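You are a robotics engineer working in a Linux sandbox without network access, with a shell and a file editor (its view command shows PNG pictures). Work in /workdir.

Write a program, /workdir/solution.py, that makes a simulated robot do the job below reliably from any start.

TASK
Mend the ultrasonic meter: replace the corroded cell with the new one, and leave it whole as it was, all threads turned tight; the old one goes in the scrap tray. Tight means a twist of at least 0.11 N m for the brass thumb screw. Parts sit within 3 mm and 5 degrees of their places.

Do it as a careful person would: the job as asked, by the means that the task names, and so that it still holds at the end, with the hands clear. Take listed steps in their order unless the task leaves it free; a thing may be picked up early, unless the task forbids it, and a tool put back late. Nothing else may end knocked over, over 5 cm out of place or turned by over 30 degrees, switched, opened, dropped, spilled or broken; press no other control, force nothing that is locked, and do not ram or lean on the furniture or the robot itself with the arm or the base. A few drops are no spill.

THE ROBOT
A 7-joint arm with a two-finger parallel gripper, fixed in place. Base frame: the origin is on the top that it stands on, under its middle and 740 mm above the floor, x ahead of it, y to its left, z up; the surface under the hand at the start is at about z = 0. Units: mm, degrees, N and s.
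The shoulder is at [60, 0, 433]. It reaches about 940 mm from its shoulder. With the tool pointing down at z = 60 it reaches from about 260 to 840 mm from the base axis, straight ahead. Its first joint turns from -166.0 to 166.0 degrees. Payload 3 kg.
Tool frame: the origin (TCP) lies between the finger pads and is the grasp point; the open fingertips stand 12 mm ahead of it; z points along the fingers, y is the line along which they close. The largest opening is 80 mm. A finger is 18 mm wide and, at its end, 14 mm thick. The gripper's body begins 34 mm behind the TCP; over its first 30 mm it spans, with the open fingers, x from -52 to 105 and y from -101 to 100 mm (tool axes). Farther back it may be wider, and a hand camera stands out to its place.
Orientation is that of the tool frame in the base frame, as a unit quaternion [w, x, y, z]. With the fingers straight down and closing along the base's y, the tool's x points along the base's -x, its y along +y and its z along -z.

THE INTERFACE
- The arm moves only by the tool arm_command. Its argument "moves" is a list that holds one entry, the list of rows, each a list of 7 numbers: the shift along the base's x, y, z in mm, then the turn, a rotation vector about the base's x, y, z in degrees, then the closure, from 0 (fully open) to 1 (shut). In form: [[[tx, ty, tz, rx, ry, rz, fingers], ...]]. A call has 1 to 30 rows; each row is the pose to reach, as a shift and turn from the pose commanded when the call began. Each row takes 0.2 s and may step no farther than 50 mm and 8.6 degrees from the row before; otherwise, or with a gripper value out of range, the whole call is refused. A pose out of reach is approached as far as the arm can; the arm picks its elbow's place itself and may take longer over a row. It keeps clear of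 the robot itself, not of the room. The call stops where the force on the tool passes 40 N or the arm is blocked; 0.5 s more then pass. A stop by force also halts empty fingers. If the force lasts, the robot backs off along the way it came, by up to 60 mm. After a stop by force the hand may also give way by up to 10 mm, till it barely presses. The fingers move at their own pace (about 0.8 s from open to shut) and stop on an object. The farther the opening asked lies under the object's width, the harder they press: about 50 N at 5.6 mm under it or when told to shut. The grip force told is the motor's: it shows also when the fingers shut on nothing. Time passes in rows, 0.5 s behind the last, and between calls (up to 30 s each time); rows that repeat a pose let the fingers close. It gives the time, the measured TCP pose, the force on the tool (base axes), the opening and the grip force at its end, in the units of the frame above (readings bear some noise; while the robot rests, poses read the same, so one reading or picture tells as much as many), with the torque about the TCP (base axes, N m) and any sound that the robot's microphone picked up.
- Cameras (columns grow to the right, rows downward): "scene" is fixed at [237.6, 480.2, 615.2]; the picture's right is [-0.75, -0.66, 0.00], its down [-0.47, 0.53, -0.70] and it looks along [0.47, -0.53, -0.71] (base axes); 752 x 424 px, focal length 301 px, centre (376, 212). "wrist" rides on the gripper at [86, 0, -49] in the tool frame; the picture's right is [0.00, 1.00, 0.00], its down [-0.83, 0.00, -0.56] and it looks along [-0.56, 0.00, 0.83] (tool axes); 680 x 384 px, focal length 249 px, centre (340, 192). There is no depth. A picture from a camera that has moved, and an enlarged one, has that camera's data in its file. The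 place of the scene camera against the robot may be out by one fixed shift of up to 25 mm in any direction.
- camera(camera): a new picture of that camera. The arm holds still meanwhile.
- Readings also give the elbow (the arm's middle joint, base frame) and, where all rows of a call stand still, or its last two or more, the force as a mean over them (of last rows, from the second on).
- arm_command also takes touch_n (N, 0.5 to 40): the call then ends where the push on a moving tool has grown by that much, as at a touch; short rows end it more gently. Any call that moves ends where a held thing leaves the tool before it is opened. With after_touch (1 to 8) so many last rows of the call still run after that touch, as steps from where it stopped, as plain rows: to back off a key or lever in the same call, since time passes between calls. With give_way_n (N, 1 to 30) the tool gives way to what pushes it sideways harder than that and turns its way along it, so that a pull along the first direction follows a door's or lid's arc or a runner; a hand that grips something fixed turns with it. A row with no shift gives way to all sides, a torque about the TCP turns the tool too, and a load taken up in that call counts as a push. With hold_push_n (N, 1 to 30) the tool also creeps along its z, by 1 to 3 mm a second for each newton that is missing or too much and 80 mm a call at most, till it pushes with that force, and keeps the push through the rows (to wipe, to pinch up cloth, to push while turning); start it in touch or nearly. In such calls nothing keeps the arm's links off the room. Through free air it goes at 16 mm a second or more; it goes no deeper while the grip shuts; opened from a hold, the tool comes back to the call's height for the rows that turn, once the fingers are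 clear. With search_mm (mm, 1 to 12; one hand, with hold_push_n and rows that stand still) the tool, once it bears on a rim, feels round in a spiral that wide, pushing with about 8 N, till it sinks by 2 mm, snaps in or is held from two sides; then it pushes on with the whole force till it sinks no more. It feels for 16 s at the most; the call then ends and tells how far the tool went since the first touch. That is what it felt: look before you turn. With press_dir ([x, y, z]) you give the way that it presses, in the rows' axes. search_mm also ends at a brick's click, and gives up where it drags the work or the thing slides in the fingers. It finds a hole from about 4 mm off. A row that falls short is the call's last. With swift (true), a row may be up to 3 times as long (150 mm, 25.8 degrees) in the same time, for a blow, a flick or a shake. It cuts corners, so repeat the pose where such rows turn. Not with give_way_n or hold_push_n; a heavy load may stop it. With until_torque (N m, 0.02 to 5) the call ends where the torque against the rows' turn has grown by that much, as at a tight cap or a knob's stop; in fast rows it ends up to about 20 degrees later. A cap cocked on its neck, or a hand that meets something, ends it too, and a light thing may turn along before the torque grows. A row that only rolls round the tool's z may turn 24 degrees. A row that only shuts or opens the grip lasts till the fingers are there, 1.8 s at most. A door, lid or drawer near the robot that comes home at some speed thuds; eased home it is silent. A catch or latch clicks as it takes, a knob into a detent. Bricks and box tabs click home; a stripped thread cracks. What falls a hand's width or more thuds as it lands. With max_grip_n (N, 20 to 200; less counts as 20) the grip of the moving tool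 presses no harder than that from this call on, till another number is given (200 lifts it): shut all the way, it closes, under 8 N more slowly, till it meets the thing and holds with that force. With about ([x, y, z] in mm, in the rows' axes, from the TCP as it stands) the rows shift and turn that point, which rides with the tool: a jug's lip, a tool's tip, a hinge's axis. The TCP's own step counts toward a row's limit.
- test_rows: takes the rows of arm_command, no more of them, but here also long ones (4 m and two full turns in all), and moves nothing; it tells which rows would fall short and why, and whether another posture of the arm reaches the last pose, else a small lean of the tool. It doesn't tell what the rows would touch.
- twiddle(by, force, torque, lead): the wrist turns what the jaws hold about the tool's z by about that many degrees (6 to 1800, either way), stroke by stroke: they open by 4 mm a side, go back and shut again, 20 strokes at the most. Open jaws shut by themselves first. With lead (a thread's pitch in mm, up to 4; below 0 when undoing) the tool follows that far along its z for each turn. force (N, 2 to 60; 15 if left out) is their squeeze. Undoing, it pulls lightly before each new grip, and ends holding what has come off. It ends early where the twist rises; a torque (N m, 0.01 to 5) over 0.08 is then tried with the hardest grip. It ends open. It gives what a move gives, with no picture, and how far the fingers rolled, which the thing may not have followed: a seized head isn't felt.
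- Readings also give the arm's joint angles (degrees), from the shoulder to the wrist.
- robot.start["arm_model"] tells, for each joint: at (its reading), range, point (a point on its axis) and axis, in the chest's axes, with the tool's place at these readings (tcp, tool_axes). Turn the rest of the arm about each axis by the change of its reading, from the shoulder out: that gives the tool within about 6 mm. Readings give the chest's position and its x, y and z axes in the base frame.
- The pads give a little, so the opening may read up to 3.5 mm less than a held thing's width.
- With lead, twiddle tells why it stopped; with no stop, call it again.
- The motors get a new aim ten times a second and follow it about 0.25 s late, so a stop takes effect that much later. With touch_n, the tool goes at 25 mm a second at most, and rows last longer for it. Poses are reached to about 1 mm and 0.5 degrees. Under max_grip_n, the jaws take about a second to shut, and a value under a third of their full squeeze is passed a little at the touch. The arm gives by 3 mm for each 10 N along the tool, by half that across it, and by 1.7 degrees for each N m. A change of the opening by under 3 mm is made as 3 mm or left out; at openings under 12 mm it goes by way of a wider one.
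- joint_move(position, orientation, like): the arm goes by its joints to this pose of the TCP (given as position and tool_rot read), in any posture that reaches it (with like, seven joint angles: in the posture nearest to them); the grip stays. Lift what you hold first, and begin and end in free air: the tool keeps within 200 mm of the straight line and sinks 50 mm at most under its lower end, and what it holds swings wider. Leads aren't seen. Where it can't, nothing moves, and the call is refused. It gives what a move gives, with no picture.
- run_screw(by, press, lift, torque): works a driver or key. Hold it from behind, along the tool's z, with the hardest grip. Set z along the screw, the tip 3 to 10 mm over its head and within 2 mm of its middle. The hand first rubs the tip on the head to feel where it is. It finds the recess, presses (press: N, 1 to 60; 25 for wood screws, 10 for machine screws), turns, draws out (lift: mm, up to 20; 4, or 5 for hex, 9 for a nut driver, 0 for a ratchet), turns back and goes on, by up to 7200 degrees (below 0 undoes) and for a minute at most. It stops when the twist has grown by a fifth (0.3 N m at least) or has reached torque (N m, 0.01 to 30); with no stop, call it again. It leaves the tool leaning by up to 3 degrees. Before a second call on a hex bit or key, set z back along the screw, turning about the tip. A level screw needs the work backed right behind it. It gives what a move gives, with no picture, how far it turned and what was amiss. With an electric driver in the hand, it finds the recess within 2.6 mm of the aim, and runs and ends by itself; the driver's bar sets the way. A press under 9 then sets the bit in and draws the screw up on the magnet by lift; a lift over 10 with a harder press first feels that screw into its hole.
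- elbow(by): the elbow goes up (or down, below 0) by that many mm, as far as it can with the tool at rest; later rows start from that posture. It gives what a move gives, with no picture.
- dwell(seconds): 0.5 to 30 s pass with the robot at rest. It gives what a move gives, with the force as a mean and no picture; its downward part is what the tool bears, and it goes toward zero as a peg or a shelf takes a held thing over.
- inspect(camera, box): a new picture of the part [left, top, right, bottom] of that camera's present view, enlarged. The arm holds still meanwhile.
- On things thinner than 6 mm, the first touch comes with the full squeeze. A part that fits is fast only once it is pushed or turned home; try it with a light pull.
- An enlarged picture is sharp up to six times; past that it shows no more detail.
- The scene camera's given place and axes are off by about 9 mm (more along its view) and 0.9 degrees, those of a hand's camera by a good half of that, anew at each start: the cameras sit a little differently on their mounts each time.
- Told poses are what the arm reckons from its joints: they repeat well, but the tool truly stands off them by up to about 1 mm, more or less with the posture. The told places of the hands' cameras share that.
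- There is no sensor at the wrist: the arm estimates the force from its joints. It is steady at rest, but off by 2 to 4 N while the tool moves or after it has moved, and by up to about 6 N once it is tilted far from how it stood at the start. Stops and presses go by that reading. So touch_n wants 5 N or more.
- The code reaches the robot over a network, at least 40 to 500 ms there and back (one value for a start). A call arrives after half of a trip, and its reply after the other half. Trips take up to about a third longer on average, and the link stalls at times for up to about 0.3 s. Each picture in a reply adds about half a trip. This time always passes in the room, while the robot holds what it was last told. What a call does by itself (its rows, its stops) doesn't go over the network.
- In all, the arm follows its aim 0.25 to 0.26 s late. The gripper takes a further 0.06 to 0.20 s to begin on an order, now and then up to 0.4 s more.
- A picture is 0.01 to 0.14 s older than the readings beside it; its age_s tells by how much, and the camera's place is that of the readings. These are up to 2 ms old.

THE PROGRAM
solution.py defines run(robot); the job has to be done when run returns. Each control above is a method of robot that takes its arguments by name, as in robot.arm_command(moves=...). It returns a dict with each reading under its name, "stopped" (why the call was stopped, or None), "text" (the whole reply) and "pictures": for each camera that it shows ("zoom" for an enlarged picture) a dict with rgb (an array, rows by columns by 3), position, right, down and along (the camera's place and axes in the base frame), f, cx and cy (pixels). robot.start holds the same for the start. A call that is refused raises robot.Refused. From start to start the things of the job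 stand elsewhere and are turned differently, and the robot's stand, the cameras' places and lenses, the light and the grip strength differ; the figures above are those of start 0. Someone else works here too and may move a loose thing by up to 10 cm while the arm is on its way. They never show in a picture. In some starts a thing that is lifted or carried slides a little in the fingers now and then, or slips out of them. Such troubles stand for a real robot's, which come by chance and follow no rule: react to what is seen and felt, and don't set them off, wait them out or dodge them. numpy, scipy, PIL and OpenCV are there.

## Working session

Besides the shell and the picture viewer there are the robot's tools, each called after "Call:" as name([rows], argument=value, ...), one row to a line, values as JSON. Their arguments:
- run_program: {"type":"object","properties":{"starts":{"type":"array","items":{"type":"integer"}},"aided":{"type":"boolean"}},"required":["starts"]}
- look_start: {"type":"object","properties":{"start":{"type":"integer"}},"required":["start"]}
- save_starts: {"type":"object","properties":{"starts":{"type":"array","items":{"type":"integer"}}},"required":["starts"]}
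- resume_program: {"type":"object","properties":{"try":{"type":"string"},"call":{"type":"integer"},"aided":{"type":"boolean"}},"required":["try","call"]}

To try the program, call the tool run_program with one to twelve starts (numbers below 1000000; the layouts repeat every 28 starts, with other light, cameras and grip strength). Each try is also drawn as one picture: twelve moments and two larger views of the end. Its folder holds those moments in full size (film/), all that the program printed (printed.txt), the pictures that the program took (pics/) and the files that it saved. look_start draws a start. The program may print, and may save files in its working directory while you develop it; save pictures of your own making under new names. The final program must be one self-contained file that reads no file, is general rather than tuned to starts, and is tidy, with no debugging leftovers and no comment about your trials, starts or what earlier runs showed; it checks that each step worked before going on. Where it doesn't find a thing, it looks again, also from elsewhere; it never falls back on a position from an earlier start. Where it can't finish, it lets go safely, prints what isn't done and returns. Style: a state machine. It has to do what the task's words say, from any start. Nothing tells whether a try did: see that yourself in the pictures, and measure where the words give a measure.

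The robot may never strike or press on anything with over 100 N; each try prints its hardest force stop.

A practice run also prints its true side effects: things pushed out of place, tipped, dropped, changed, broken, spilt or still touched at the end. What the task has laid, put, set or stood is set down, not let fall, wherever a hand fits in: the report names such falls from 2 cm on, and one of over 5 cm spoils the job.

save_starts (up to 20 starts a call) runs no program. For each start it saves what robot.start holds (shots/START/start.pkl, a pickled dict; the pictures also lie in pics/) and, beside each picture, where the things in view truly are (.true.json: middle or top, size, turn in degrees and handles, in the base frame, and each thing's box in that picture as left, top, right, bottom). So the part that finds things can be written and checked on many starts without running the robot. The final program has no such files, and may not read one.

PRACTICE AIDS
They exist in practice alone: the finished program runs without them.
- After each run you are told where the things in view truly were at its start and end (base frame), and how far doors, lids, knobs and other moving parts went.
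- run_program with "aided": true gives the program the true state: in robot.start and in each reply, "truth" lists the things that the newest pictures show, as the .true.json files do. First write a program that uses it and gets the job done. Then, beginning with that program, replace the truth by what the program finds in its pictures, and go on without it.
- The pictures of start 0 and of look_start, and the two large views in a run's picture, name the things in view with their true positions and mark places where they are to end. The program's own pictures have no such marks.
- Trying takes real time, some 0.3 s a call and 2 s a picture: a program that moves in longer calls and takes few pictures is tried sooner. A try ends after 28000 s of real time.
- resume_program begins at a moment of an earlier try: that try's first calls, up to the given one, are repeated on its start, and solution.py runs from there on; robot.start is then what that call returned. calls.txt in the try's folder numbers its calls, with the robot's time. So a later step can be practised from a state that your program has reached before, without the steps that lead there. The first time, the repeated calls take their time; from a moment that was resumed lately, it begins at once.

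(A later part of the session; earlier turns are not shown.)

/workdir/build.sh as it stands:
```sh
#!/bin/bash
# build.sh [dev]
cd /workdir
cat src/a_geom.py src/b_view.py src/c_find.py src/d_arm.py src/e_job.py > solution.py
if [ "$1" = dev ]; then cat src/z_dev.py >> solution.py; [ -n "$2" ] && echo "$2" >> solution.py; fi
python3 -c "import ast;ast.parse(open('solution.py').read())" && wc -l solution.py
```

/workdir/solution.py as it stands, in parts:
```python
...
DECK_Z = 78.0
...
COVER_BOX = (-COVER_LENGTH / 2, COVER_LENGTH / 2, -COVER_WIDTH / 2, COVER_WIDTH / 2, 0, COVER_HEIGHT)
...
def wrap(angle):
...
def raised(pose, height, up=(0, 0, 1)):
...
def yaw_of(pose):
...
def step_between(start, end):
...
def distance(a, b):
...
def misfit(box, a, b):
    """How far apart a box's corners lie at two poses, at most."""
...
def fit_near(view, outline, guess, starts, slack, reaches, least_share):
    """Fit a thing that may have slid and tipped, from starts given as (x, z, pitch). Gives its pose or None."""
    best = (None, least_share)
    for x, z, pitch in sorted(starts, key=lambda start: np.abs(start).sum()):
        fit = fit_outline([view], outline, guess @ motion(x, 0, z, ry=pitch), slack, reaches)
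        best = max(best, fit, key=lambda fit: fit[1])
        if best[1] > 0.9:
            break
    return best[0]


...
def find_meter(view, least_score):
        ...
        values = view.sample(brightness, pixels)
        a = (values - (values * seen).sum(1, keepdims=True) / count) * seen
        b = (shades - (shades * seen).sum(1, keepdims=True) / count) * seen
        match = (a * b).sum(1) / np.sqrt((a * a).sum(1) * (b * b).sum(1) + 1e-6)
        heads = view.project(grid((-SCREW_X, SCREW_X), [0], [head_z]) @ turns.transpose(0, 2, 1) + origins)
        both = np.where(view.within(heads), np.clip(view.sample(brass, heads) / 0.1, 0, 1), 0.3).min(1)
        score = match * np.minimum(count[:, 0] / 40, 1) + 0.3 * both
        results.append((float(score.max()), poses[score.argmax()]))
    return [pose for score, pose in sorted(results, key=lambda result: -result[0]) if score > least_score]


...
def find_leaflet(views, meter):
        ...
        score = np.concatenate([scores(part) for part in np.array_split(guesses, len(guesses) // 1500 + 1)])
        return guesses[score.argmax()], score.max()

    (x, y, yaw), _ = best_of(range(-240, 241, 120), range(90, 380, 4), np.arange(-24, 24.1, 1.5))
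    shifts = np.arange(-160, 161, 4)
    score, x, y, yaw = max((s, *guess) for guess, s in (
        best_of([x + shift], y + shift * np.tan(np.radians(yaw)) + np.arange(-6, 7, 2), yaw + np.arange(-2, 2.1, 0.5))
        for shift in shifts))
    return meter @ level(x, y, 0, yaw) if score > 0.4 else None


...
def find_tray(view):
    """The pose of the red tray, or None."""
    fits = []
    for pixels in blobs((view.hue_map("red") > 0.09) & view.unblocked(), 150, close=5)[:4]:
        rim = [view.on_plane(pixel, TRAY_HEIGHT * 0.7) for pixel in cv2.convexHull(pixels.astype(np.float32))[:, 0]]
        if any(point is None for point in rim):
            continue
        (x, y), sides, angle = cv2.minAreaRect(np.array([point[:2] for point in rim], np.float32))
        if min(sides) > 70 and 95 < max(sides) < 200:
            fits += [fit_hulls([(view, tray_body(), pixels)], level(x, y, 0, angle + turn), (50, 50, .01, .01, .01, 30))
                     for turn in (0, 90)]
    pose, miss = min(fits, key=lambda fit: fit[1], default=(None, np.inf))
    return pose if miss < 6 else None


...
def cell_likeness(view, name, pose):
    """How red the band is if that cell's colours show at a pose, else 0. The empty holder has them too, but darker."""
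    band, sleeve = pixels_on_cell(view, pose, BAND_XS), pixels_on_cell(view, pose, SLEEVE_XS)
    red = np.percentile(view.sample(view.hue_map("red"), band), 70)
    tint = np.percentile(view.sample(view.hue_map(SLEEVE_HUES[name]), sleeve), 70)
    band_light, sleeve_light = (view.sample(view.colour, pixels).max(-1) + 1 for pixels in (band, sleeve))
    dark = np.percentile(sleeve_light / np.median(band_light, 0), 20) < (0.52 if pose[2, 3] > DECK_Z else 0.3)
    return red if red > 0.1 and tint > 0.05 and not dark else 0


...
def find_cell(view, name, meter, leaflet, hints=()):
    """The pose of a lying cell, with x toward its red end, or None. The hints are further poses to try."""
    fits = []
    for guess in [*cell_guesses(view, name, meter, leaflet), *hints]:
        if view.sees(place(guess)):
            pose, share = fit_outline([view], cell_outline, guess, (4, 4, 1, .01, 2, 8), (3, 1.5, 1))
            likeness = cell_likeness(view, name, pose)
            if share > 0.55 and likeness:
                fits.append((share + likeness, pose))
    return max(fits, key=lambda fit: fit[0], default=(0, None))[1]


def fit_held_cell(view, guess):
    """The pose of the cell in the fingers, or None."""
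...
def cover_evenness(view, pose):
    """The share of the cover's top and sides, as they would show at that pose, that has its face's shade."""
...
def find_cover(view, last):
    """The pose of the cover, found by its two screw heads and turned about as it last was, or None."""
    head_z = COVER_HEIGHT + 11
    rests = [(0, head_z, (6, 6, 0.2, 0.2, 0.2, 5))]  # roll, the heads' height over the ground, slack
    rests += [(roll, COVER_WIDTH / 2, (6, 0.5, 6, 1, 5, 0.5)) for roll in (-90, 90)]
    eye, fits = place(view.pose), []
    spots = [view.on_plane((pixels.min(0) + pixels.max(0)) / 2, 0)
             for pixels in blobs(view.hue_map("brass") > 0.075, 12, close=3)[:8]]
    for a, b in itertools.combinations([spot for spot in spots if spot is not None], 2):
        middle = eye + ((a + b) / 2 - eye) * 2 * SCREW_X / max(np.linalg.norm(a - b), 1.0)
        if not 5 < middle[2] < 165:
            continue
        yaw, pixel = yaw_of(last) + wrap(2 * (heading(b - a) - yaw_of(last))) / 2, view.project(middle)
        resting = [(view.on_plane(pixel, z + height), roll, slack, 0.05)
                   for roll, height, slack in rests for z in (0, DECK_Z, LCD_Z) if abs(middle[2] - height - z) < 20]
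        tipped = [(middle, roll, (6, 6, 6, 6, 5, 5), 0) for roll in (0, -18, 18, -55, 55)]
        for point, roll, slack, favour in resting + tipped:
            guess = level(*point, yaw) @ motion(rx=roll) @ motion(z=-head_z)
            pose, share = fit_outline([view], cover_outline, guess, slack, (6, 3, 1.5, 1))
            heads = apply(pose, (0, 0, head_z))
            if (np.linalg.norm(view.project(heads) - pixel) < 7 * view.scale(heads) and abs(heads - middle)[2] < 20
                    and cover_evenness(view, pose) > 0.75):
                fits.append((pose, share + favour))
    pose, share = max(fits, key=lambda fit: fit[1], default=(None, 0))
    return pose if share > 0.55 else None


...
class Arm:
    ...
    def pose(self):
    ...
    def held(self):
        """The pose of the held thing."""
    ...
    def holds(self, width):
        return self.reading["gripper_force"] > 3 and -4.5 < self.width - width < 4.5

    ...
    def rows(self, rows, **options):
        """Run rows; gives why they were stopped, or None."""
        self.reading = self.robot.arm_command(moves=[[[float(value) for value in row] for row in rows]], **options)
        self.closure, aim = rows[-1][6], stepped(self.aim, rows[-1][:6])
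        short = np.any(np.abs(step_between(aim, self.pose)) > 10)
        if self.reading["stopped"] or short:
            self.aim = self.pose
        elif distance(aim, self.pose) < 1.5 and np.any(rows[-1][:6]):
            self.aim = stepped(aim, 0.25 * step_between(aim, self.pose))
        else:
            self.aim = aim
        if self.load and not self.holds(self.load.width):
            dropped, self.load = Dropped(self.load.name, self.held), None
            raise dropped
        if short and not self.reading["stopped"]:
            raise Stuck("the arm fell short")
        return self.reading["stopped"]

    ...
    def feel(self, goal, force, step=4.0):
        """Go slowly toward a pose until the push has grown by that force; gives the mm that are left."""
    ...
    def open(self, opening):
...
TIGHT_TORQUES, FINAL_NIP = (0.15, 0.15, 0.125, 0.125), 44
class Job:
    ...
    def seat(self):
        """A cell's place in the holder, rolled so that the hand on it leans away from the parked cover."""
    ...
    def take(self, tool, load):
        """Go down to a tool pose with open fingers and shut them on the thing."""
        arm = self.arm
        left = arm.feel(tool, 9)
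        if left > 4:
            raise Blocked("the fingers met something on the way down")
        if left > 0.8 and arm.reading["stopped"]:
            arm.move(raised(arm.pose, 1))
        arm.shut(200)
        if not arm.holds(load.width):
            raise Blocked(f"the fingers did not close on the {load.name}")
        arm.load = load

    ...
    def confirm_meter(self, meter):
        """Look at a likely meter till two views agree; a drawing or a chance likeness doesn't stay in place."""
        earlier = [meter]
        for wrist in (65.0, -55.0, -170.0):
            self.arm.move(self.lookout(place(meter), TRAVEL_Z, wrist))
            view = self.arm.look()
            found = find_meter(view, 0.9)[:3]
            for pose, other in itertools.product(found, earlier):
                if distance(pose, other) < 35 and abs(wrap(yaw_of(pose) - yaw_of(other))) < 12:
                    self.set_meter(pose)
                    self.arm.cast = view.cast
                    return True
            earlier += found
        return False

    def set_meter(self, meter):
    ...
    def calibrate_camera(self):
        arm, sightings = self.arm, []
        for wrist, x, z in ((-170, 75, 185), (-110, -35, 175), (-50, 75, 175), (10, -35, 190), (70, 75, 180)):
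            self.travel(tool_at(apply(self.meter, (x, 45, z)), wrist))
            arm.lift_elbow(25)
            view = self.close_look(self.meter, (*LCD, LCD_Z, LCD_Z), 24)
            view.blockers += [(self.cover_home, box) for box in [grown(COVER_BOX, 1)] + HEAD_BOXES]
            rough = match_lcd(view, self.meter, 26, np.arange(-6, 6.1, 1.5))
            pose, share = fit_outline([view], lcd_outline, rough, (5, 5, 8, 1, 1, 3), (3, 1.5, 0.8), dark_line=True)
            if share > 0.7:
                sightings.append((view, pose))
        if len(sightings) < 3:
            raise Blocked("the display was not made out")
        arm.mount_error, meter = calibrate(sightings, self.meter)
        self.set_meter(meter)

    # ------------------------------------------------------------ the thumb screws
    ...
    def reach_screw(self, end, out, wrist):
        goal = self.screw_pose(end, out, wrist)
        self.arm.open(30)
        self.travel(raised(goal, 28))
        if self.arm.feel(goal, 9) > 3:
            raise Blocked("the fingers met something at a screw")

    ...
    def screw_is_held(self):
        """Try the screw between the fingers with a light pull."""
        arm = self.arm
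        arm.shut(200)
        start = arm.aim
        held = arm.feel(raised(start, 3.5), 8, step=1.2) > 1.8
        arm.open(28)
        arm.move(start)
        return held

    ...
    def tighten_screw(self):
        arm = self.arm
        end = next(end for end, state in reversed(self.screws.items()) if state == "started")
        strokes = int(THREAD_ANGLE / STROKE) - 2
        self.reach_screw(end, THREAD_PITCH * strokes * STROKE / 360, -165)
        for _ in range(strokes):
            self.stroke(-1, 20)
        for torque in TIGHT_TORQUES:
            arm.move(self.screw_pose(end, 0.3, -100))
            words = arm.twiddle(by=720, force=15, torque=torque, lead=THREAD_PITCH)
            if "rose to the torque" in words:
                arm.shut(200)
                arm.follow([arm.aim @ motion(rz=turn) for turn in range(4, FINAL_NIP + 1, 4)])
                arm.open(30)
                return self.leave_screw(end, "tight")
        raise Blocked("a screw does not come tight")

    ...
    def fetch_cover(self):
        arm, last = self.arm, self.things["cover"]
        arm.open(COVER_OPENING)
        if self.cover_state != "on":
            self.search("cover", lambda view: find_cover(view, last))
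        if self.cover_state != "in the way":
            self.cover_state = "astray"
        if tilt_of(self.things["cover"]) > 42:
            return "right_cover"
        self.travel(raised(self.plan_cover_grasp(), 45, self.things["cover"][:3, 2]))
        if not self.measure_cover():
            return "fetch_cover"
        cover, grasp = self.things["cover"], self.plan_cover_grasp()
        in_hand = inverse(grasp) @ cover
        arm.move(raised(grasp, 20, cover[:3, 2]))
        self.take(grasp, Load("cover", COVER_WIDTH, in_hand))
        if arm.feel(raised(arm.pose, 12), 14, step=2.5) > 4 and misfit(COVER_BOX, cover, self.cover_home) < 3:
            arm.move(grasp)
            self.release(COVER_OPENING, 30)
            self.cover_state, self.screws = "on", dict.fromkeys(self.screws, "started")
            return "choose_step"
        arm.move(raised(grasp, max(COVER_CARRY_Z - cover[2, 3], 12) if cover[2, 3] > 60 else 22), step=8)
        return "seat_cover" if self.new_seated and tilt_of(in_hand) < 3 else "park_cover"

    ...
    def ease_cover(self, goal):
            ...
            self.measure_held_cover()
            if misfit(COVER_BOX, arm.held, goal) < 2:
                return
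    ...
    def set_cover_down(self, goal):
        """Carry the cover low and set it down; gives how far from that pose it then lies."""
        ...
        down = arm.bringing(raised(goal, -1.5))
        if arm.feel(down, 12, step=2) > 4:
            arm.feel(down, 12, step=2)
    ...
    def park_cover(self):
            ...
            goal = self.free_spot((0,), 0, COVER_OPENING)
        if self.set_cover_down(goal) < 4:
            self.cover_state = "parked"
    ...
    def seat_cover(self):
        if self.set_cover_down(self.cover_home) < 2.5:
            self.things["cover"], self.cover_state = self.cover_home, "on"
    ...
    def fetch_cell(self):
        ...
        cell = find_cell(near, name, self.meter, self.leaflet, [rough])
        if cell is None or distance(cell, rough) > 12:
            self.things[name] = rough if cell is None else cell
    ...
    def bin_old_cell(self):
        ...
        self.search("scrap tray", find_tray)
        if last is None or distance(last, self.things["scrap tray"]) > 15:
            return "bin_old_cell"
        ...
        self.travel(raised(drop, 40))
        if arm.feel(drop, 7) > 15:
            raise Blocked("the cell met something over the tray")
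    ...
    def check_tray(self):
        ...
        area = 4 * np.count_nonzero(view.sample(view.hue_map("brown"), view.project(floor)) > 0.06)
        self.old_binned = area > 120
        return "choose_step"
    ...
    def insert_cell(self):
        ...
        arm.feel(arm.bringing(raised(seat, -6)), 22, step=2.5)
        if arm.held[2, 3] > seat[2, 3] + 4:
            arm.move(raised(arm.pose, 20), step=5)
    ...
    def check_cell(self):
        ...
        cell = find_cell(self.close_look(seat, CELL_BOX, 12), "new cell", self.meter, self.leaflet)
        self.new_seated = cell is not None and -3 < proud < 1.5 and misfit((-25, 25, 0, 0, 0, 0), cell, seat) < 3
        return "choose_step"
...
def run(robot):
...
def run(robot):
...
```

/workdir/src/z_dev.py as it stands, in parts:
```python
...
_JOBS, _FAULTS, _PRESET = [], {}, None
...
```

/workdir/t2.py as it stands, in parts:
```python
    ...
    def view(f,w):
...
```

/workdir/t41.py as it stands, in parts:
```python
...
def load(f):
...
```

Call:
resume_program(try="097_start6020", call=279, aided=true)

```text
start 6020: the program ran to its end; ended at 664 s after 22 calls; force stops 0; side effects: none; picture: runs/100_start6020/film.png
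truly, at the start (base frame, mm): white battery cover middle [540.0, 192.0, 92.0], turned 180.0 degrees; new cell middle [378.0, 320.0, 9.0], turned -49.0 degrees; brass thumb screw middle [584.0, 192.0, 97.0], turned -180.0 degrees; brass thumb screw middle [496.0, 192.0, 97.0], turned -180.0 degrees; scrap tray top [770.0, 70.0, 4.0], turned 0.0 degrees
truly, at the end (base frame, mm): white battery cover middle [540.0, 193.0, 92.0], turned -180.0 degrees; brass thumb screw middle [584.0, 192.0, 97.0], turned -158.0 degrees; brass thumb screw middle [496.0, 192.0, 97.0], turned -157.0 degrees; corroded cell middle [769.0, 73.0, 13.0], turned -180.0 degrees; scrap tray top [770.0, 70.0, 4.0], turned 0.0 degrees; leaflet middle [461.0, -140.0, 133.0], turned 178.0 degrees; scrap tray middle [770.0, 70.0, 15.0], turned -180.0 degrees
[([584.0, 192.0, 97.0], -158.0), ([496.0, 192.0, 97.0], -156.0)]
   0.11 ['fingers rolled: 0.0\nstrokes: 2\nstopped: the twist at the wrist rose to the torque asked for'] [([584.0, 192.0, 97.0], -158.0), ([496.0, 192.0, 97.0], -156.0)]
   0.13 ['fingers rolled: 1.0\nstrokes: 2\nstopped: the twist at the wrist rose to the torque asked for'] [([584.0, 192.0, 97.0], -158.0), ([496.0, 192.0, 97.0], -156.0)]
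   0.15 ['fingers rolled: 16.0\nstrokes: 2\nstopped: the twist at the wrist rose to the torque asked for'] [([584.0, 192.0, 97.0], -158.0), ([496.0, 192.0, 97.0], -156.0)]
   0.11 ['fingers rolled: 1.0\nstrokes: 2\nstopped: the twist at the wrist rose to the torque asked for'] [([584.0, 192.0, 97.0], -158.0), ([496.0, 192.0, 97.0], -156.0)]
   0.13 ['fingers rolled: 22.0\nstrokes: 2\nstopped: the twist at the wrist rose to the torque asked for'] [([584.0, 192.0, 97.0], -158.0), ([496.0, 192.0, 97.0], -156.0)]
   0.15 ['fingers rolled: 2.0\nstrokes: 2\nstopped: the twist at the wrist rose to the torque asked for'] [([584.0, 192.0, 97.0], -158.0), ([496.0, 192.0, 97.0], -157.0)]
```

```bash
cd /workdir && cat > mk_margins.py <<'EOF'
import subprocess,sys
subprocess.run(['./build.sh','dev']+sys.argv[1:])
s=open('solution.py').read()
def r(a,b):
    global s
    assert s.count(a)==1,(a,s.count(a)); s=s.replace(a,b)
r('    return [pose for score, pose in sorted(results', '    _m("meter score >%s"%least_score, max([r[0] for r in results],default=0))\n    return [pose for score, pose in sorted(results')
r('if share > 0.7:','if _m("lcd share >0.7",share) > 0.7:')
r('if score > 0.4 else None','if _m("leaflet >0.4",score) > 0.4 else None')
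r('    return pose if miss < 6 else None','    _m("tray miss <6 z%d"%(view.pose[2,3]>300),min(miss,99))\n    return pose if miss < 6 else None')
r('''            if share > 0.55 and likeness:
                fits.append((share + likeness, pose))
''','''            if share > 0.55 and likeness:
                fits.append((share + likeness, pose)); _best.append((share + likeness, share, *_LIKE[-1]))
    if _best:
        for k,v in zip(("share >.55","red >.1","tint >.05","light/limit >1"),max(_best)[1:]): _m("cell %s %s"%(_JOBS[0].arm.robot.state,k),v)
    else: _m("cell none %s"%_JOBS[0].arm.robot.state,0)
''')
r('''    fits = []
    for guess in [*cell_guesses''','''    fits = []; _best = []
    for guess in [*cell_guesses''')
r('    return red if red > 0.1 and','    _LIKE.append((red,tint,np.percentile(sleeve_light / np.median(band_light, 0), 20)/(0.52 if pose[2, 3] > DECK_Z else 0.3)))\n    return red if red > 0.1 and')
r('    return best[0]\n','    _m("%s share >%s %s"%(outline.__name__,least_share,"held" if _JOBS[0].arm.load else "lying"),best[1])\n    return best[0]\n')
r('    return pose if share > 0.55 else None','    _m("find_cover share >.55",share)\n    if pose is not None: _m("find_cover evenness >.75",cover_evenness(view,pose))\n    return pose if share > 0.55 else None')
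r('area > 120','_m("tray area >120",area) > 120')
r('-3 < proud < 1.5 and misfit((-25, 25, 0, 0, 0, 0), cell, seat) < 3','-3 < _m("proud -3..1.5",proud) < 1.5 and _m("cell misfit <3",misfit((-25, 25, 0, 0, 0, 0), cell, seat)) < 3')
r('self.set_cover_down(goal) < 4','_m("parked misfit <4",self.set_cover_down(goal)) < 4')
r('self.set_cover_down(self.cover_home) < 2.5','_m("seated misfit <2.5",self.set_cover_down(self.cover_home)) < 2.5')
r('if misfit(COVER_BOX, arm.held, goal) < 2:','if _m("ease misfit <2",misfit(COVER_BOX, arm.held, goal)) < 2:')
r('held = arm.feel(raised(start, 3.5), 8, step=1.2) > 1.8','held = _m("pull left 1.8 "+arm.robot.state,arm.feel(raised(start, 3.5), 8, step=1.2)) > 1.8')
r('if self.arm.feel(goal, 9) > 3:','if _m("reach screw <3",self.arm.feel(goal, 9)) > 3:')
r('left = arm.feel(tool, 9)','left = _m("take left <4 "+load.name,arm.feel(tool, 9))')
r('        return self.reading["gripper_force"] > 3 and -4.5','        _m("holds +-4.5 w%d"%width,self.width - width); _m("grip force >3 w%d"%width,self.reading["gripper_force"])\n        return self.reading["gripper_force"] > 3 and -4.5')
r('if arm.held[2, 3] > seat[2, 3] + 4:','if _m("insert over seat <4",arm.held[2, 3]-seat[2, 3]) > 4:')
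r('if arm.feel(drop, 7) > 15:','if _m("drop left <15",arm.feel(drop, 7)) > 15:')
r('if arm.feel(raised(arm.pose, 12), 14, step=2.5) > 4 and','if _m("cover lift left <4",arm.feel(raised(arm.pose, 12), 14, step=2.5)) > 4 and')
r('if arm.feel(down, 12, step=2) > 4:','if _m("cover down left <4",arm.feel(down, 12, step=2)) > 4:')
r('if cell is None or distance(cell, rough) > 12:','if cell is None or _m("near-far <12",distance(cell, rough)) > 12:')
r('if last is None or distance(last, self.things["scrap tray"]) > 15:','if last is None or _m("tray moved <15",distance(last, self.things["scrap tray"])) > 15:')
r('            if "rose to the torque" in words:','            _m("twiddle try",TIGHT_TORQUES.index(torque)+("rose to the torque" not in words)*10)\n            if "rose to the torque" in words:')
r('if distance(pose, other) < 35 and abs(wrap(yaw_of(pose) - yaw_of(other))) < 12:\n','if distance(pose, other) < 35 and abs(wrap(yaw_of(pose) - yaw_of(other))) < 12:\n                    _m("confirm dist <35",distance(pose, other)); _m("confirm yaw <12",abs(wrap(yaw_of(pose) - yaw_of(other))))\n')
r('        self.set_meter(meter)\n','        _m("rough meter off <26",distance(meter,self.meter)); _m("rough yaw off <6",abs(wrap(yaw_of(meter)-yaw_of(self.meter))))\n        self.set_meter(meter)\n')
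r('        if self.reading["stopped"] or short:','        if not self.reading["stopped"]: _m("short <10",np.abs(step_between(aim, self.pose)).max())\n        if self.reading["stopped"] or short:')
s+='''
_LIKE=[]
def _m(name,value):
    open('margins.txt','a').write('%s\\t%.3f\\n'%(name,value)); return value
'''
open('solution.py','w').write(s)
EOF
cat > t42.py <<'EOF'
import sys,glob,collections,numpy as np
D=collections.defaultdict(list)
for r in sys.argv[1:]:
    for f in glob.glob(f'runs/{r}_start*/margins.txt'):
        n=f.split('start')[1].split('/')[0]
        for l in open(f):
            k,v=l.rstrip('\n').split('\t'); D[k].append((float(v),n))
for k in sorted(D):
    v=sorted(D[k]); f=lambda x:'%.2f(%s)'%x
    print('%-38s n%-4d LOW %s | med %.2f | HIGH %s'%(k,len(v),' '.join(map(f,v[:3])),v[len(v)//2][0],' '.join(map(f,v[::-1][:3]))))
EOF
python3 mk_margins.py && python3 -c "import ast;ast.parse(open('solution.py').read())"
```

```text
1847 solution.py
```

Call:
run_program(starts=[8008,8009,8010,8011,8012,8013,8014,8015,8016,8017,8018,8019], aided=true)

```text
start 8008: the program ran to its end; ended at 547 s after 231 calls; force stops 0; side effects: none; picture: runs/101_start8008/film.png
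truly, at the start (base frame, mm): white battery cover middle [540.0, 192.0, 92.0], turned 180.0 degrees; new cell middle [378.0, 320.0, 9.0], turned -49.0 degrees; brass thumb screw middle [584.0, 192.0, 97.0], turned -180.0 degrees; brass thumb screw middle [496.0, 192.0, 97.0], turned -180.0 degrees; scrap tray top [770.0, 70.0, 4.0], turned 0.0 degrees
truly, at the end (base frame, mm): white battery cover middle [540.0, 192.0, 92.0], turned -180.0 degrees; brass thumb screw middle [584.0, 192.0, 97.0], turned -30.0 degrees; brass thumb screw middle [496.0, 192.0, 97.0], turned -33.0 degrees; corroded cell middle [769.0, 72.0, 13.0], turned -180.0 degrees; scrap tray top [770.0, 70.0, 4.0], turned 0.0 degrees; scrap tray middle [770.0, 70.0, 15.0], turned -180.0 degrees; leaflet middle [461.0, -140.0, 133.0], turned 178.0 degrees
L S [elbow 53>53] [elbow 104>54] u u fC pC pull bin ct fc ins cc fC sC s s t t W | lean -54..84 mast 339

start 8009: the program ran to its end; ended at 506 s after 230 calls; force stops 0; side effects: none; picture: runs/101_start8009/film.png
truly, at the start (base frame, mm): white battery cover middle [540.0, 292.0, 92.0], turned 180.0 degrees; new cell middle [358.0, 452.0, 9.0], turned 149.0 degrees; brass thumb screw middle [584.0, 292.0, 97.0], turned -180.0 degrees; brass thumb screw middle [496.0, 292.0, 97.0], turned -180.0 degrees; scrap tray top [770.0, 170.0, 4.0], turned 0.0 degrees; leaflet middle [514.0, -52.0, 133.0], turned -176.0 degrees
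truly, at the end (base frame, mm): white battery cover middle [540.0, 292.0, 92.0], turned -180.0 degrees; brass thumb screw middle [584.0, 292.0, 97.0], turned -26.0 degrees; brass thumb screw middle [496.0, 292.0, 97.0], turned -26.0 degrees; corroded cell middle [768.0, 171.0, 13.0], turned -179.0 degrees; scrap tray top [770.0, 170.0, 4.0], turned 0.0 degrees; scrap tray middle [770.0, 170.0, 15.0], turned 180.0 degrees; leaflet middle [514.0, -52.0, 133.0], turned -176.0 degrees
L S u u fC pC pull bin ct fc ins cc fC sC s s t t W | lean -80..73 mast 334

start 8010: the program ran to its end; ended at 568 s after 255 calls; force stops 0; side effects: none; picture: runs/101_start8010/film.png
truly, at the start (base frame, mm): white battery cover middle [540.0, 292.0, 92.0], turned 180.0 degrees; new cell middle [341.0, 415.0, 9.0], turned -106.0 degrees; brass thumb screw middle [584.0, 292.0, 97.0], turned -180.0 degrees; brass thumb screw middle [496.0, 292.0, 97.0], turned -180.0 degrees; scrap tray top [770.0, 170.0, 4.0], turned 0.0 degrees; leaflet middle [508.0, -28.0, 133.0], turned -172.0 degrees; scrap tray middle [770.0, 170.0, 15.0], turned 180.0 degrees
truly, at the end (base frame, mm): white battery cover middle [540.0, 292.0, 92.0], turned -180.0 degrees; brass thumb screw middle [584.0, 292.0, 97.0], turned -30.0 degrees; brass thumb screw middle [496.0, 292.0, 97.0], turned -33.0 degrees; corroded cell middle [769.0, 172.0, 13.0], turned -179.0 degrees; scrap tray top [770.0, 170.0, 4.0], turned 0.0 degrees; leaflet middle [508.0, -28.0, 133.0], turned -172.0 degrees; scrap tray middle [770.0, 170.0, 15.0], turned 180.0 degrees
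L S u u fC pC pull bin ct fc ins !Dropped(new cell) BACK fc ins lay_cell_down fc ins cc fC sC s s t t W | lean -86..183 mast 323

start 8011: the program ran to its end; ended at 578 s after 232 calls; force stops 0; side effects: none; picture: runs/101_start8011/film.png
truly, at the start (base frame, mm): white battery cover middle [490.0, 192.0, 92.0], turned 180.0 degrees; new cell middle [326.0, 258.0, 9.0], turned 14.0 degrees; brass thumb screw middle [534.0, 192.0, 97.0], turned -180.0 degrees; brass thumb screw middle [446.0, 192.0, 97.0], turned -180.0 degrees; scrap tray top [720.0, 70.0, 4.0], turned 0.0 degrees
truly, at the end (base frame, mm): white battery cover middle [490.0, 192.0, 92.0], turned -180.0 degrees; brass thumb screw middle [534.0, 192.0, 97.0], turned -30.0 degrees; brass thumb screw middle [446.0, 192.0, 97.0], turned -32.0 degrees; corroded cell middle [718.0, 77.0, 13.0], turned -180.0 degrees; scrap tray top [720.0, 70.0, 4.0], turned 0.0 degrees; leaflet middle [439.0, -116.0, 133.0], turned -175.0 degrees; scrap tray middle [720.0, 70.0, 15.0], turned -180.0 degrees
L S [elbow 53>53] [elbow 115>61] u u fC pC pull bin ct fc ins cc fC sC s s t t W | lean -34..104 mast 313

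start 8012: the program ran to its end; ended at 521 s after 232 calls; force stops 0; side effects: none; picture: runs/101_start8012/film.png
truly, at the start (base frame, mm): white battery cover middle [458.0, 235.0, 92.0], turned -135.0 degrees; new cell middle [250.0, 278.0, 9.0], turned 114.0 degrees; brass thumb screw middle [489.0, 266.0, 97.0], turned -135.0 degrees; brass thumb screw middle [427.0, 204.0, 97.0], turned -135.0 degrees; scrap tray top [707.0, 311.0, 4.0], turned 45.0 degrees
truly, at the end (base frame, mm): white battery cover middle [458.0, 235.0, 92.0], turned -135.0 degrees; brass thumb screw middle [489.0, 266.0, 97.0], turned 12.0 degrees; brass thumb screw middle [427.0, 204.0, 97.0], turned 12.0 degrees; corroded cell middle [706.0, 311.0, 13.0], turned -135.0 degrees; scrap tray top [707.0, 311.0, 4.0], turned 45.0 degrees; scrap tray middle [707.0, 311.0, 15.0], turned -135.0 degrees; leaflet middle [703.0, 11.0, 133.0], turned -139.0 degrees
L S [elbow 66>34] [elbow 40>40] [elbow 79>60] u u fC pC pull bin ct fc ins cc fC sC s s t t W | lean -40..99 mast 293

start 8013: the program ran to its end; ended at 567 s after 229 calls; force stops 0; side effects: none; picture: runs/101_start8013/film.png
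truly, at the start (base frame, mm): white battery cover middle [440.0, 292.0, 92.0], turned 180.0 degrees; new cell middle [250.0, 325.0, 11.0], turned -118.0 degrees; brass thumb screw middle [484.0, 292.0, 97.0], turned -180.0 degrees; brass thumb screw middle [396.0, 292.0, 97.0], turned -180.0 degrees; scrap tray top [670.0, 170.0, 4.0], turned 0.0 degrees; leaflet middle [507.0, -43.0, 133.0], turned -177.0 degrees; scrap tray middle [670.0, 170.0, 15.0], turned 180.0 degrees
truly, at the end (base frame, mm): white battery cover middle [440.0, 292.0, 92.0], turned 180.0 degrees; brass thumb screw middle [484.0, 292.0, 97.0], turned -31.0 degrees; brass thumb screw middle [396.0, 292.0, 97.0], turned -33.0 degrees; corroded cell middle [669.0, 175.0, 13.0], turned -180.0 degrees; scrap tray top [670.0, 170.0, 4.0], turned 0.0 degrees; scrap tray middle [670.0, 170.0, 15.0], turned 180.0 degrees; leaflet middle [507.0, -43.0, 133.0], turned -177.0 degrees
L S u u fC pC pull bin ct fc ins cc fC sC s s t t W | lean -25..106 mast 279

start 8014: the program ran to its end; ended at 570 s after 235 calls; force stops 0; side effects: none; picture: runs/101_start8014/film.png
truly, at the start (base frame, mm): white battery cover middle [105.0, 588.0, 92.0], turned -135.0 degrees; new cell middle [4.0, 472.0, 13.0], turned 16.0 degrees; brass thumb screw middle [137.0, 619.0, 97.0], turned -135.0 degrees; brass thumb screw middle [74.0, 557.0, 97.0], turned -135.0 degrees; scrap tray top [354.0, 664.0, 4.0], turned 45.0 degrees; leaflet middle [409.0, 417.0, 133.0], turned -131.0 degrees
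truly, at the end (base frame, mm): white battery cover middle [105.0, 588.0, 92.0], turned -135.0 degrees; brass thumb screw middle [137.0, 619.0, 97.0], turned 16.0 degrees; brass thumb screw middle [74.0, 557.0, 97.0], turned 10.0 degrees; corroded cell middle [352.0, 669.0, 13.0], turned -135.0 degrees; scrap tray top [354.0, 664.0, 4.0], turned 45.0 degrees; scrap tray middle [354.0, 664.0, 15.0], turned -135.0 degrees; leaflet middle [409.0, 417.0, 133.0], turned -131.0 degrees
L S [elbow -42>-42] [elbow -67>-35] u u fC pC pull bin ct fc ins cc fC sC s s t t W | lean -151..48 mast 194

start 8015: the program ran to its end; ended at 690 s after 276 calls; force stops 0; side effects: none; picture: runs/101_start8015/film.png
truly, at the start (base frame, mm): white battery cover middle [105.0, 588.0, 92.0], turned -135.0 degrees; new cell middle [111.0, 457.0, 9.0], turned -146.0 degrees; brass thumb screw middle [137.0, 619.0, 97.0], turned -135.0 degrees; brass thumb screw middle [74.0, 557.0, 97.0], turned -135.0 degrees; scrap tray top [354.0, 664.0, 4.0], turned 45.0 degrees; leaflet middle [232.0, 378.0, 133.0], turned -131.0 degrees
truly, at the end (base frame, mm): white battery cover middle [106.0, 589.0, 92.0], turned -135.0 degrees; brass thumb screw middle [137.0, 619.0, 97.0], turned 14.0 degrees; brass thumb screw middle [74.0, 557.0, 97.0], turned 13.0 degrees; corroded cell middle [357.0, 662.0, 13.0], turned -134.0 degrees; scrap tray top [354.0, 664.0, 4.0], turned 45.0 degrees; leaflet middle [232.0, 378.0, 133.0], turned -131.0 degrees; scrap tray middle [354.0, 664.0, 15.0], turned -135.0 degrees
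L S u u fC pC pull bin ct fc !Blocked(the fingers find no room at the new cell) BACK fC pC fc ins lay_cell_down fc ins cc fC sC s s t t W | lean -79..81 mast 173

start 8016: the program ran to its end; ended at 619 s after 231 calls; force stops 0; side effects: none; picture: runs/101_start8016/film.png
truly, at the start (base frame, mm): white battery cover middle [518.0, -104.0, 92.0], turned 135.0 degrees; new cell middle [369.0, -46.0, 9.0], turned -173.0 degrees; brass thumb screw middle [549.0, -136.0, 97.0], turned 135.0 degrees; brass thumb screw middle [487.0, -73.0, 97.0], turned 135.0 degrees; scrap tray top [594.0, -353.0, 4.0], turned -45.0 degrees; leaflet middle [330.0, -374.0, 133.0], turned 127.0 degrees
truly, at the end (base frame, mm): white battery cover middle [518.0, -105.0, 92.0], turned 135.0 degrees; brass thumb screw middle [549.0, -136.0, 97.0], turned -73.0 degrees; brass thumb screw middle [487.0, -73.0, 97.0], turned -75.0 degrees; corroded cell middle [593.0, -353.0, 13.0], turned 135.0 degrees; scrap tray top [594.0, -353.0, 4.0], turned -45.0 degrees; scrap tray middle [594.0, -353.0, 15.0], turned 135.0 degrees; leaflet middle [330.0, -374.0, 133.0], turned 127.0 degrees
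L S u u fC pC pull bin ct fc ins cc fC sC s s t t W | lean -85..52 mast 370

start 8017: the program ran to its end; ended at 539 s after 230 calls; force stops 0; side effects: none; picture: runs/101_start8017/film.png
truly, at the start (base frame, mm): white battery cover middle [490.0, 292.0, 92.0], turned 180.0 degrees; new cell middle [310.0, 410.0, 9.0], turned -10.0 degrees; brass thumb screw middle [534.0, 292.0, 97.0], turned -180.0 degrees; brass thumb screw middle [446.0, 292.0, 97.0], turned -180.0 degrees; scrap tray top [720.0, 170.0, 4.0], turned 0.0 degrees; leaflet middle [448.0, -46.0, 133.0], turned -177.0 degrees; scrap tray middle [720.0, 170.0, 15.0], turned 180.0 degrees
truly, at the end (base frame, mm): white battery cover middle [491.0, 291.0, 92.0], turned 180.0 degrees; brass thumb screw middle [534.0, 292.0, 97.0], turned -27.0 degrees; brass thumb screw middle [446.0, 292.0, 97.0], turned -35.0 degrees; corroded cell middle [719.0, 165.0, 13.0], turned -180.0 degrees; scrap tray top [720.0, 170.0, 4.0], turned 0.0 degrees; scrap tray middle [720.0, 170.0, 15.0], turned -180.0 degrees; leaflet middle [448.0, -46.0, 133.0], turned -177.0 degrees
L S u u fC pC pull bin ct fc ins cc fC sC s s t t W | lean -39..100 mast 294

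start 8018: the program ran to its end; ended at 625 s after 229 calls; force stops 0; side effects: none; picture: runs/101_start8018/film.png
truly, at the start (base frame, mm): white battery cover middle [490.0, 342.0, 92.0], turned 180.0 degrees; new cell middle [331.0, 400.0, 9.0], turned -146.0 degrees; brass thumb screw middle [534.0, 342.0, 97.0], turned -180.0 degrees; brass thumb screw middle [446.0, 342.0, 97.0], turned -180.0 degrees; scrap tray top [720.0, 220.0, 4.0], turned 0.0 degrees; leaflet middle [616.0, 12.0, 133.0], turned 177.0 degrees; scrap tray middle [720.0, 220.0, 15.0], turned 180.0 degrees
truly, at the end (base frame, mm): white battery cover middle [490.0, 342.0, 92.0], turned -180.0 degrees; brass thumb screw middle [534.0, 342.0, 97.0], turned -29.0 degrees; brass thumb screw middle [446.0, 342.0, 97.0], turned -38.0 degrees; corroded cell middle [719.0, 221.0, 13.0], turned -179.0 degrees; scrap tray top [720.0, 220.0, 4.0], turned 0.0 degrees; scrap tray middle [720.0, 220.0, 15.0], turned 180.0 degrees; leaflet middle [616.0, 12.0, 133.0], turned 177.0 degrees
L S u u fC pC pull bin ct fc ins cc fC sC s s t t W | lean -91..64 mast 324

start 8019: the program ran to its end; ended at 532 s after 228 calls; force stops 0; side effects: none; picture: runs/101_start8019/film.png
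truly, at the start (base frame, mm): white battery cover middle [158.0, 490.0, 92.0], turned -90.0 degrees; new cell middle [184.0, 333.0, 12.0], turned -27.0 degrees; brass thumb screw middle [158.0, 534.0, 97.0], turned -90.0 degrees; brass thumb screw middle [158.0, 446.0, 97.0], turned -90.0 degrees; scrap tray top [280.0, 720.0, 4.0], turned 90.0 degrees; leaflet middle [475.0, 431.0, 133.0], turned -81.0 degrees
truly, at the end (base frame, mm): white battery cover middle [158.0, 490.0, 92.0], turned -90.0 degrees; brass thumb screw middle [158.0, 534.0, 97.0], turned 61.0 degrees; brass thumb screw middle [158.0, 446.0, 97.0], turned 57.0 degrees; corroded cell middle [278.0, 717.0, 13.0], turned -89.0 degrees; scrap tray top [280.0, 720.0, 4.0], turned 90.0 degrees; leaflet middle [475.0, 431.0, 133.0], turned -81.0 degrees; scrap tray middle [280.0, 720.0, 15.0], turned -90.0 degrees
L S u u fC pC pull bin ct fc ins cc fC sC s s t t W | lean -64..79 mast 192
```

Call:
run_program(starts=[8020,8021,8022,8023,8024,8025,8026,8027,8028,8029,8030,8031], aided=true)

```text
start 8020: the program ran to its end; ended at 560 s after 232 calls; force stops 0; side effects: none; picture: runs/102_start8020/film.png
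truly, at the start (base frame, mm): white battery cover middle [588.0, -104.0, 92.0], turned 135.0 degrees; new cell middle [507.0, 23.0, 11.0], turned 6.0 degrees; brass thumb screw middle [619.0, -136.0, 97.0], turned 135.0 degrees; brass thumb screw middle [557.0, -73.0, 97.0], turned 135.0 degrees; scrap tray top [665.0, -353.0, 4.0], turned -45.0 degrees
truly, at the end (base frame, mm): white battery cover middle [589.0, -104.0, 92.0], turned 135.0 degrees; brass thumb screw middle [619.0, -136.0, 97.0], turned -72.0 degrees; brass thumb screw middle [557.0, -73.0, 97.0], turned -74.0 degrees; corroded cell middle [665.0, -352.0, 13.0], turned 135.0 degrees; scrap tray top [665.0, -353.0, 4.0], turned -45.0 degrees; scrap tray middle [665.0, -353.0, 15.0], turned 135.0 degrees; leaflet middle [441.0, -408.0, 133.0], turned 128.0 degrees
L S [elbow 36>36] [elbow 78>58] u u fC pC pull bin ct fc ins slid3 cc fC sC s s t t W | lean -42..93 mast 411

start 8021: the program ran to its end; ended at 559 s after 231 calls; force stops 0; side effects: none; picture: runs/102_start8021/film.png
truly, at the start (base frame, mm): white battery cover middle [458.0, 305.0, 92.0], turned -135.0 degrees; new cell middle [284.0, 197.0, 9.0], turned 94.0 degrees; brass thumb screw middle [489.0, 336.0, 97.0], turned -135.0 degrees; brass thumb screw middle [427.0, 274.0, 97.0], turned -135.0 degrees; scrap tray top [707.0, 382.0, 4.0], turned 45.0 degrees; leaflet middle [581.0, 24.0, 133.0], turned -127.0 degrees; scrap tray middle [707.0, 382.0, 15.0], turned -135.0 degrees
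truly, at the end (base frame, mm): white battery cover middle [459.0, 306.0, 92.0], turned -135.0 degrees; brass thumb screw middle [489.0, 336.0, 97.0], turned 17.0 degrees; brass thumb screw middle [427.0, 274.0, 97.0], turned 14.0 degrees; corroded cell middle [704.0, 382.0, 13.0], turned -134.0 degrees; scrap tray top [707.0, 382.0, 4.0], turned 45.0 degrees; leaflet middle [581.0, 24.0, 133.0], turned -127.0 degrees; scrap tray middle [707.0, 382.0, 15.0], turned -135.0 degrees
L S [elbow 37>37] [elbow 74>47] u u fC pC pull bin ct fc ins cc fC sC s s t t W | lean -68..76 mast 322

start 8022: the program ran to its end; ended at 708 s after 229 calls; force stops 0; side effects: none; picture: runs/102_start8022/film.png
truly, at the start (base frame, mm): white battery cover middle [158.0, 490.0, 92.0], turned -90.0 degrees; new cell middle [64.0, 401.0, 9.0], turned 21.0 degrees; brass thumb screw middle [158.0, 534.0, 97.0], turned -90.0 degrees; brass thumb screw middle [158.0, 446.0, 97.0], turned -90.0 degrees; scrap tray top [280.0, 720.0, 4.0], turned 90.0 degrees; leaflet middle [493.0, 520.0, 133.0], turned -96.0 degrees
truly, at the end (base frame, mm): white battery cover middle [157.0, 490.0, 92.0], turned -90.0 degrees; brass thumb screw middle [158.0, 534.0, 97.0], turned 61.0 degrees; brass thumb screw middle [158.0, 446.0, 97.0], turned 56.0 degrees; corroded cell middle [272.0, 718.0, 13.0], turned -89.0 degrees; scrap tray top [280.0, 720.0, 4.0], turned 90.0 degrees; scrap tray middle [280.0, 720.0, 15.0], turned -90.0 degrees; leaflet middle [493.0, 520.0, 133.0], turned -96.0 degrees
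L S u u fC pC pull bin ct fc ins cc fC sC s s t t W | lean -126..64 mast 200

start 8023: the program ran to its end; ended at 589 s after 243 calls; force stops 0; side effects: none; picture: runs/102_start8023/film.png
truly, at the start (base frame, mm): white battery cover middle [211.0, 482.0, 92.0], turned -135.0 degrees; new cell middle [44.0, 313.0, 13.0], turned 43.0 degrees; brass thumb screw middle [242.0, 513.0, 97.0], turned -135.0 degrees; brass thumb screw middle [180.0, 451.0, 97.0], turned -135.0 degrees; scrap tray top [460.0, 559.0, 4.0], turned 45.0 degrees
truly, at the end (base frame, mm): white battery cover middle [211.0, 482.0, 92.0], turned -135.0 degrees; brass thumb screw middle [242.0, 513.0, 97.0], turned 13.0 degrees; brass thumb screw middle [180.0, 451.0, 97.0], turned 11.0 degrees; corroded cell middle [458.0, 557.0, 13.0], turned 45.0 degrees; scrap tray top [460.0, 559.0, 4.0], turned 45.0 degrees; scrap tray middle [460.0, 559.0, 15.0], turned -135.0 degrees; leaflet middle [411.0, 208.0, 133.0], turned -136.0 degrees
L S [elbow 66>34] u u fC pC pull bin !Dropped(old cell) BACK fc bin ct fc ins cc fC sC s s t t W | lean -47..109 mast 199

start 8024: the program ran to its end; ended at 602 s after 229 calls; force stops 0; side effects: none; picture: runs/102_start8024/film.png
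truly, at the start (base frame, mm): white battery cover middle [490.0, 342.0, 92.0], turned 180.0 degrees; new cell middle [360.0, 445.0, 9.0], turned 6.0 degrees; brass thumb screw middle [534.0, 342.0, 97.0], turned -180.0 degrees; brass thumb screw middle [446.0, 342.0, 97.0], turned -180.0 degrees; scrap tray top [720.0, 220.0, 4.0], turned 0.0 degrees; leaflet middle [614.0, -19.0, 133.0], turned -179.0 degrees; scrap tray middle [720.0, 220.0, 15.0], turned 180.0 degrees
truly, at the end (base frame, mm): white battery cover middle [490.0, 342.0, 92.0], turned 180.0 degrees; brass thumb screw middle [534.0, 342.0, 97.0], turned -31.0 degrees; brass thumb screw middle [446.0, 342.0, 97.0], turned -30.0 degrees; corroded cell middle [719.0, 222.0, 13.0], turned -179.0 degrees; scrap tray top [720.0, 220.0, 4.0], turned 0.0 degrees; scrap tray middle [720.0, 220.0, 15.0], turned 180.0 degrees; leaflet middle [614.0, -19.0, 133.0], turned -179.0 degrees
L S u u fC pC pull bin ct fc ins cc fC sC s s t t W | lean -103..176 mast 265

start 8025: the program ran to its end; ended at 567 s after 231 calls; force stops 0; side effects: none; picture: runs/102_start8025/film.png
truly, at the start (base frame, mm): white battery cover middle [320.0, 402.0, 92.0], turned 45.0 degrees; new cell middle [386.0, 543.0, 9.0], turned 104.0 degrees; brass thumb screw middle [288.0, 371.0, 97.0], turned 45.0 degrees; brass thumb screw middle [351.0, 433.0, 97.0], turned 45.0 degrees; scrap tray top [371.0, 316.0, 4.0], turned 54.0 degrees; leaflet middle [121.0, 618.0, 133.0], turned 42.0 degrees; scrap tray middle [371.0, 316.0, 15.0], turned -126.0 degrees
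truly, at the end (base frame, mm): white battery cover middle [320.0, 402.0, 92.0], turned 45.0 degrees; brass thumb screw middle [288.0, 371.0, 97.0], turned -162.0 degrees; brass thumb screw middle [351.0, 433.0, 97.0], turned -164.0 degrees; corroded cell middle [374.0, 317.0, 13.0], turned 100.0 degrees; scrap tray top [371.0, 316.0, 4.0], turned 54.0 degrees; scrap tray middle [371.0, 316.0, 15.0], turned -126.0 degrees; leaflet middle [121.0, 618.0, 133.0], turned 42.0 degrees
L S [elbow 77>55] [elbow 112>65] u u fC pC pull bin ct fc ins cc fC sC s s t t W | lean -71..69 mast 270

start 8026: the program ran to its end; ended at 542 s after 229 calls; force stops 0; side effects: none; picture: runs/102_start8026/film.png
truly, at the start (base frame, mm): white battery cover middle [208.0, 440.0, 92.0], turned -90.0 degrees; new cell middle [340.0, 328.0, 9.0], turned -165.0 degrees; brass thumb screw middle [208.0, 484.0, 97.0], turned -90.0 degrees; brass thumb screw middle [208.0, 396.0, 97.0], turned -90.0 degrees; scrap tray top [330.0, 670.0, 4.0], turned 90.0 degrees; leaflet middle [495.0, 500.0, 133.0], turned -90.0 degrees; scrap tray middle [330.0, 670.0, 15.0], turned -90.0 degrees
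truly, at the end (base frame, mm): white battery cover middle [208.0, 441.0, 92.0], turned -90.0 degrees; brass thumb screw middle [208.0, 484.0, 97.0], turned 63.0 degrees; brass thumb screw middle [208.0, 396.0, 97.0], turned 61.0 degrees; corroded cell middle [328.0, 668.0, 13.0], turned -45.0 degrees; scrap tray top [330.0, 670.0, 4.0], turned 90.0 degrees; leaflet middle [495.0, 500.0, 133.0], turned -90.0 degrees; scrap tray middle [330.0, 670.0, 15.0], turned -90.0 degrees
L S [elbow 55>55] [elbow 101>39] u u fC pC pull bin ct fc ins cc fC sC s s t t W | lean -106..60 mast 235

start 8027: the program ran to its end; ended at 379 s after 172 calls; force stops 0; side effects: none; picture: runs/102_start8027/film.png
truly, at the start (base frame, mm): white battery cover middle [540.0, 342.0, 92.0], turned 180.0 degrees; new cell middle [467.0, 517.0, 9.0], turned -103.0 degrees; brass thumb screw middle [584.0, 342.0, 97.0], turned -180.0 degrees; brass thumb screw middle [496.0, 342.0, 97.0], turned -180.0 degrees; scrap tray top [770.0, 220.0, 4.0], turned 0.0 degrees; leaflet middle [433.0, 50.0, 133.0], turned 166.0 degrees
truly, at the end (base frame, mm): white battery cover middle [538.0, 229.0, 26.0], turned -178.0 degrees; new cell middle [467.0, 517.0, 9.0], turned -103.0 degrees; brass thumb screw middle [582.0, 226.0, 23.0], turned -179.0 degrees; brass thumb screw middle [494.0, 223.0, 23.0], turned -4.0 degrees; corroded cell middle [540.0, 342.0, 91.0], turned 180.0 degrees; scrap tray top [770.0, 220.0, 4.0], turned 0.0 degrees; scrap tray middle [770.0, 220.0, 15.0], turned 180.0 degrees; leaflet middle [433.0, 50.0, 133.0], turned 166.0 degrees
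Stopped: the cover was not found. Not done: the old cell is not in the scrap tray; the new cell is not in the meter; the cover is not on the meter; the thumb screws are not tight.
L S [elbow 63>36] u u fC !Dropped(cover) BACK fC u u fC pC !Dropped(cover) BACK fC !Unfinished(the cover was not found) | lean -49..61 mast 271

start 8028: the program ran to its end; ended at 627 s after 244 calls; force stops 0; side effects: none; picture: runs/102_start8028/film.png
truly, at the start (base frame, mm): white battery cover middle [540.0, 242.0, 92.0], turned 180.0 degrees; new cell middle [408.0, 41.0, 9.0], turned -4.0 degrees; brass thumb screw middle [584.0, 242.0, 97.0], turned -180.0 degrees; brass thumb screw middle [496.0, 242.0, 97.0], turned -180.0 degrees; scrap tray top [770.0, 120.0, 4.0], turned 0.0 degrees
truly, at the end (base frame, mm): white battery cover middle [540.0, 242.0, 92.0], turned 180.0 degrees; brass thumb screw middle [584.0, 242.0, 97.0], turned -31.0 degrees; brass thumb screw middle [496.0, 242.0, 97.0], turned -34.0 degrees; corroded cell middle [769.0, 120.0, 13.0], turned -180.0 degrees; scrap tray top [770.0, 120.0, 4.0], turned 0.0 degrees; scrap tray middle [770.0, 120.0, 15.0], turned 180.0 degrees; leaflet middle [514.0, -116.0, 133.0], turned 177.0 degrees
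L S [elbow 43>42] [elbow 87>69] u u fC pC pull bin ct fc ins lay_cell_down fc ins cc fC sC s s t t W | lean -42..255 mast 271

start 8029: the program ran to its end; ended at 531 s after 233 calls; force stops 0; side effects: none; picture: runs/102_start8029/film.png
truly, at the start (base frame, mm): white battery cover middle [540.0, 242.0, 92.0], turned 180.0 degrees; new cell middle [437.0, 338.0, 9.0], turned 164.0 degrees; brass thumb screw middle [584.0, 242.0, 97.0], turned -180.0 degrees; brass thumb screw middle [496.0, 242.0, 97.0], turned -180.0 degrees; scrap tray top [770.0, 120.0, 4.0], turned 0.0 degrees
truly, at the end (base frame, mm): white battery cover middle [540.0, 242.0, 92.0], turned -180.0 degrees; brass thumb screw middle [584.0, 242.0, 97.0], turned -27.0 degrees; brass thumb screw middle [496.0, 242.0, 97.0], turned -31.0 degrees; corroded cell middle [762.0, 113.0, 13.0], turned 135.0 degrees; scrap tray top [770.0, 120.0, 4.0], turned 0.0 degrees; leaflet middle [635.0, -67.0, 133.0], turned -176.0 degrees; scrap tray middle [770.0, 120.0, 15.0], turned 180.0 degrees
L S [elbow 41>41] [elbow 88>64] u u fC pC pull bin ct fc ins cc fC sC s s t t W | lean -47..105 mast 323

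start 8030: the program ran to its end; ended at 565 s after 231 calls; force stops 0; side effects: none; picture: runs/102_start8030/film.png
truly, at the start (base frame, mm): white battery cover middle [342.0, -540.0, 92.0], turned 90.0 degrees; new cell middle [347.0, -392.0, 13.0], turned -92.0 degrees; brass thumb screw middle [342.0, -584.0, 97.0], turned 90.0 degrees; brass thumb screw middle [342.0, -496.0, 97.0], turned 90.0 degrees; scrap tray top [219.0, -770.0, 4.0], turned -90.0 degrees; leaflet middle [18.0, -486.0, 133.0], turned 90.0 degrees
truly, at the end (base frame, mm): white battery cover middle [342.0, -540.0, 92.0], turned 90.0 degrees; brass thumb screw middle [342.0, -584.0, 97.0], turned -105.0 degrees; brass thumb screw middle [342.0, -496.0, 97.0], turned -121.0 degrees; corroded cell middle [223.0, -768.0, 13.0], turned 90.0 degrees; scrap tray top [219.0, -770.0, 4.0], turned -90.0 degrees; leaflet middle [18.0, -486.0, 133.0], turned 90.0 degrees; scrap tray middle [219.0, -770.0, 15.0], turned 90.0 degrees
L S u u fC pC pull bin ct fc ins cc fC sC s s t t W | lean -55..252 mast 478

start 8031: the program ran to its end; ended at 552 s after 231 calls; force stops 0; side effects: none; picture: runs/102_start8031/film.png
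truly, at the start (base frame, mm): white battery cover middle [490.0, 342.0, 92.0], turned 180.0 degrees; new cell middle [290.0, 459.0, 9.0], turned -85.0 degrees; brass thumb screw middle [534.0, 342.0, 97.0], turned -180.0 degrees; brass thumb screw middle [446.0, 342.0, 97.0], turned -180.0 degrees; scrap tray top [556.0, 439.0, 4.0], turned -10.0 degrees; leaflet middle [393.0, 101.0, 133.0], turned -169.0 degrees
truly, at the end (base frame, mm): white battery cover middle [490.0, 342.0, 92.0], turned 180.0 degrees; brass thumb screw middle [534.0, 342.0, 97.0], turned -28.0 degrees; brass thumb screw middle [446.0, 342.0, 97.0], turned -27.0 degrees; corroded cell middle [549.0, 438.0, 13.0], turned -70.0 degrees; scrap tray top [556.0, 439.0, 4.0], turned -10.0 degrees; scrap tray middle [556.0, 439.0, 15.0], turned 170.0 degrees; leaflet middle [393.0, 101.0, 133.0], turned -169.0 degrees
L S [elbow 44>44] [elbow 85>65] u u fC pC pull bin ct fc ins cc fC sC s s t t W | lean -44..103 mast 320
```

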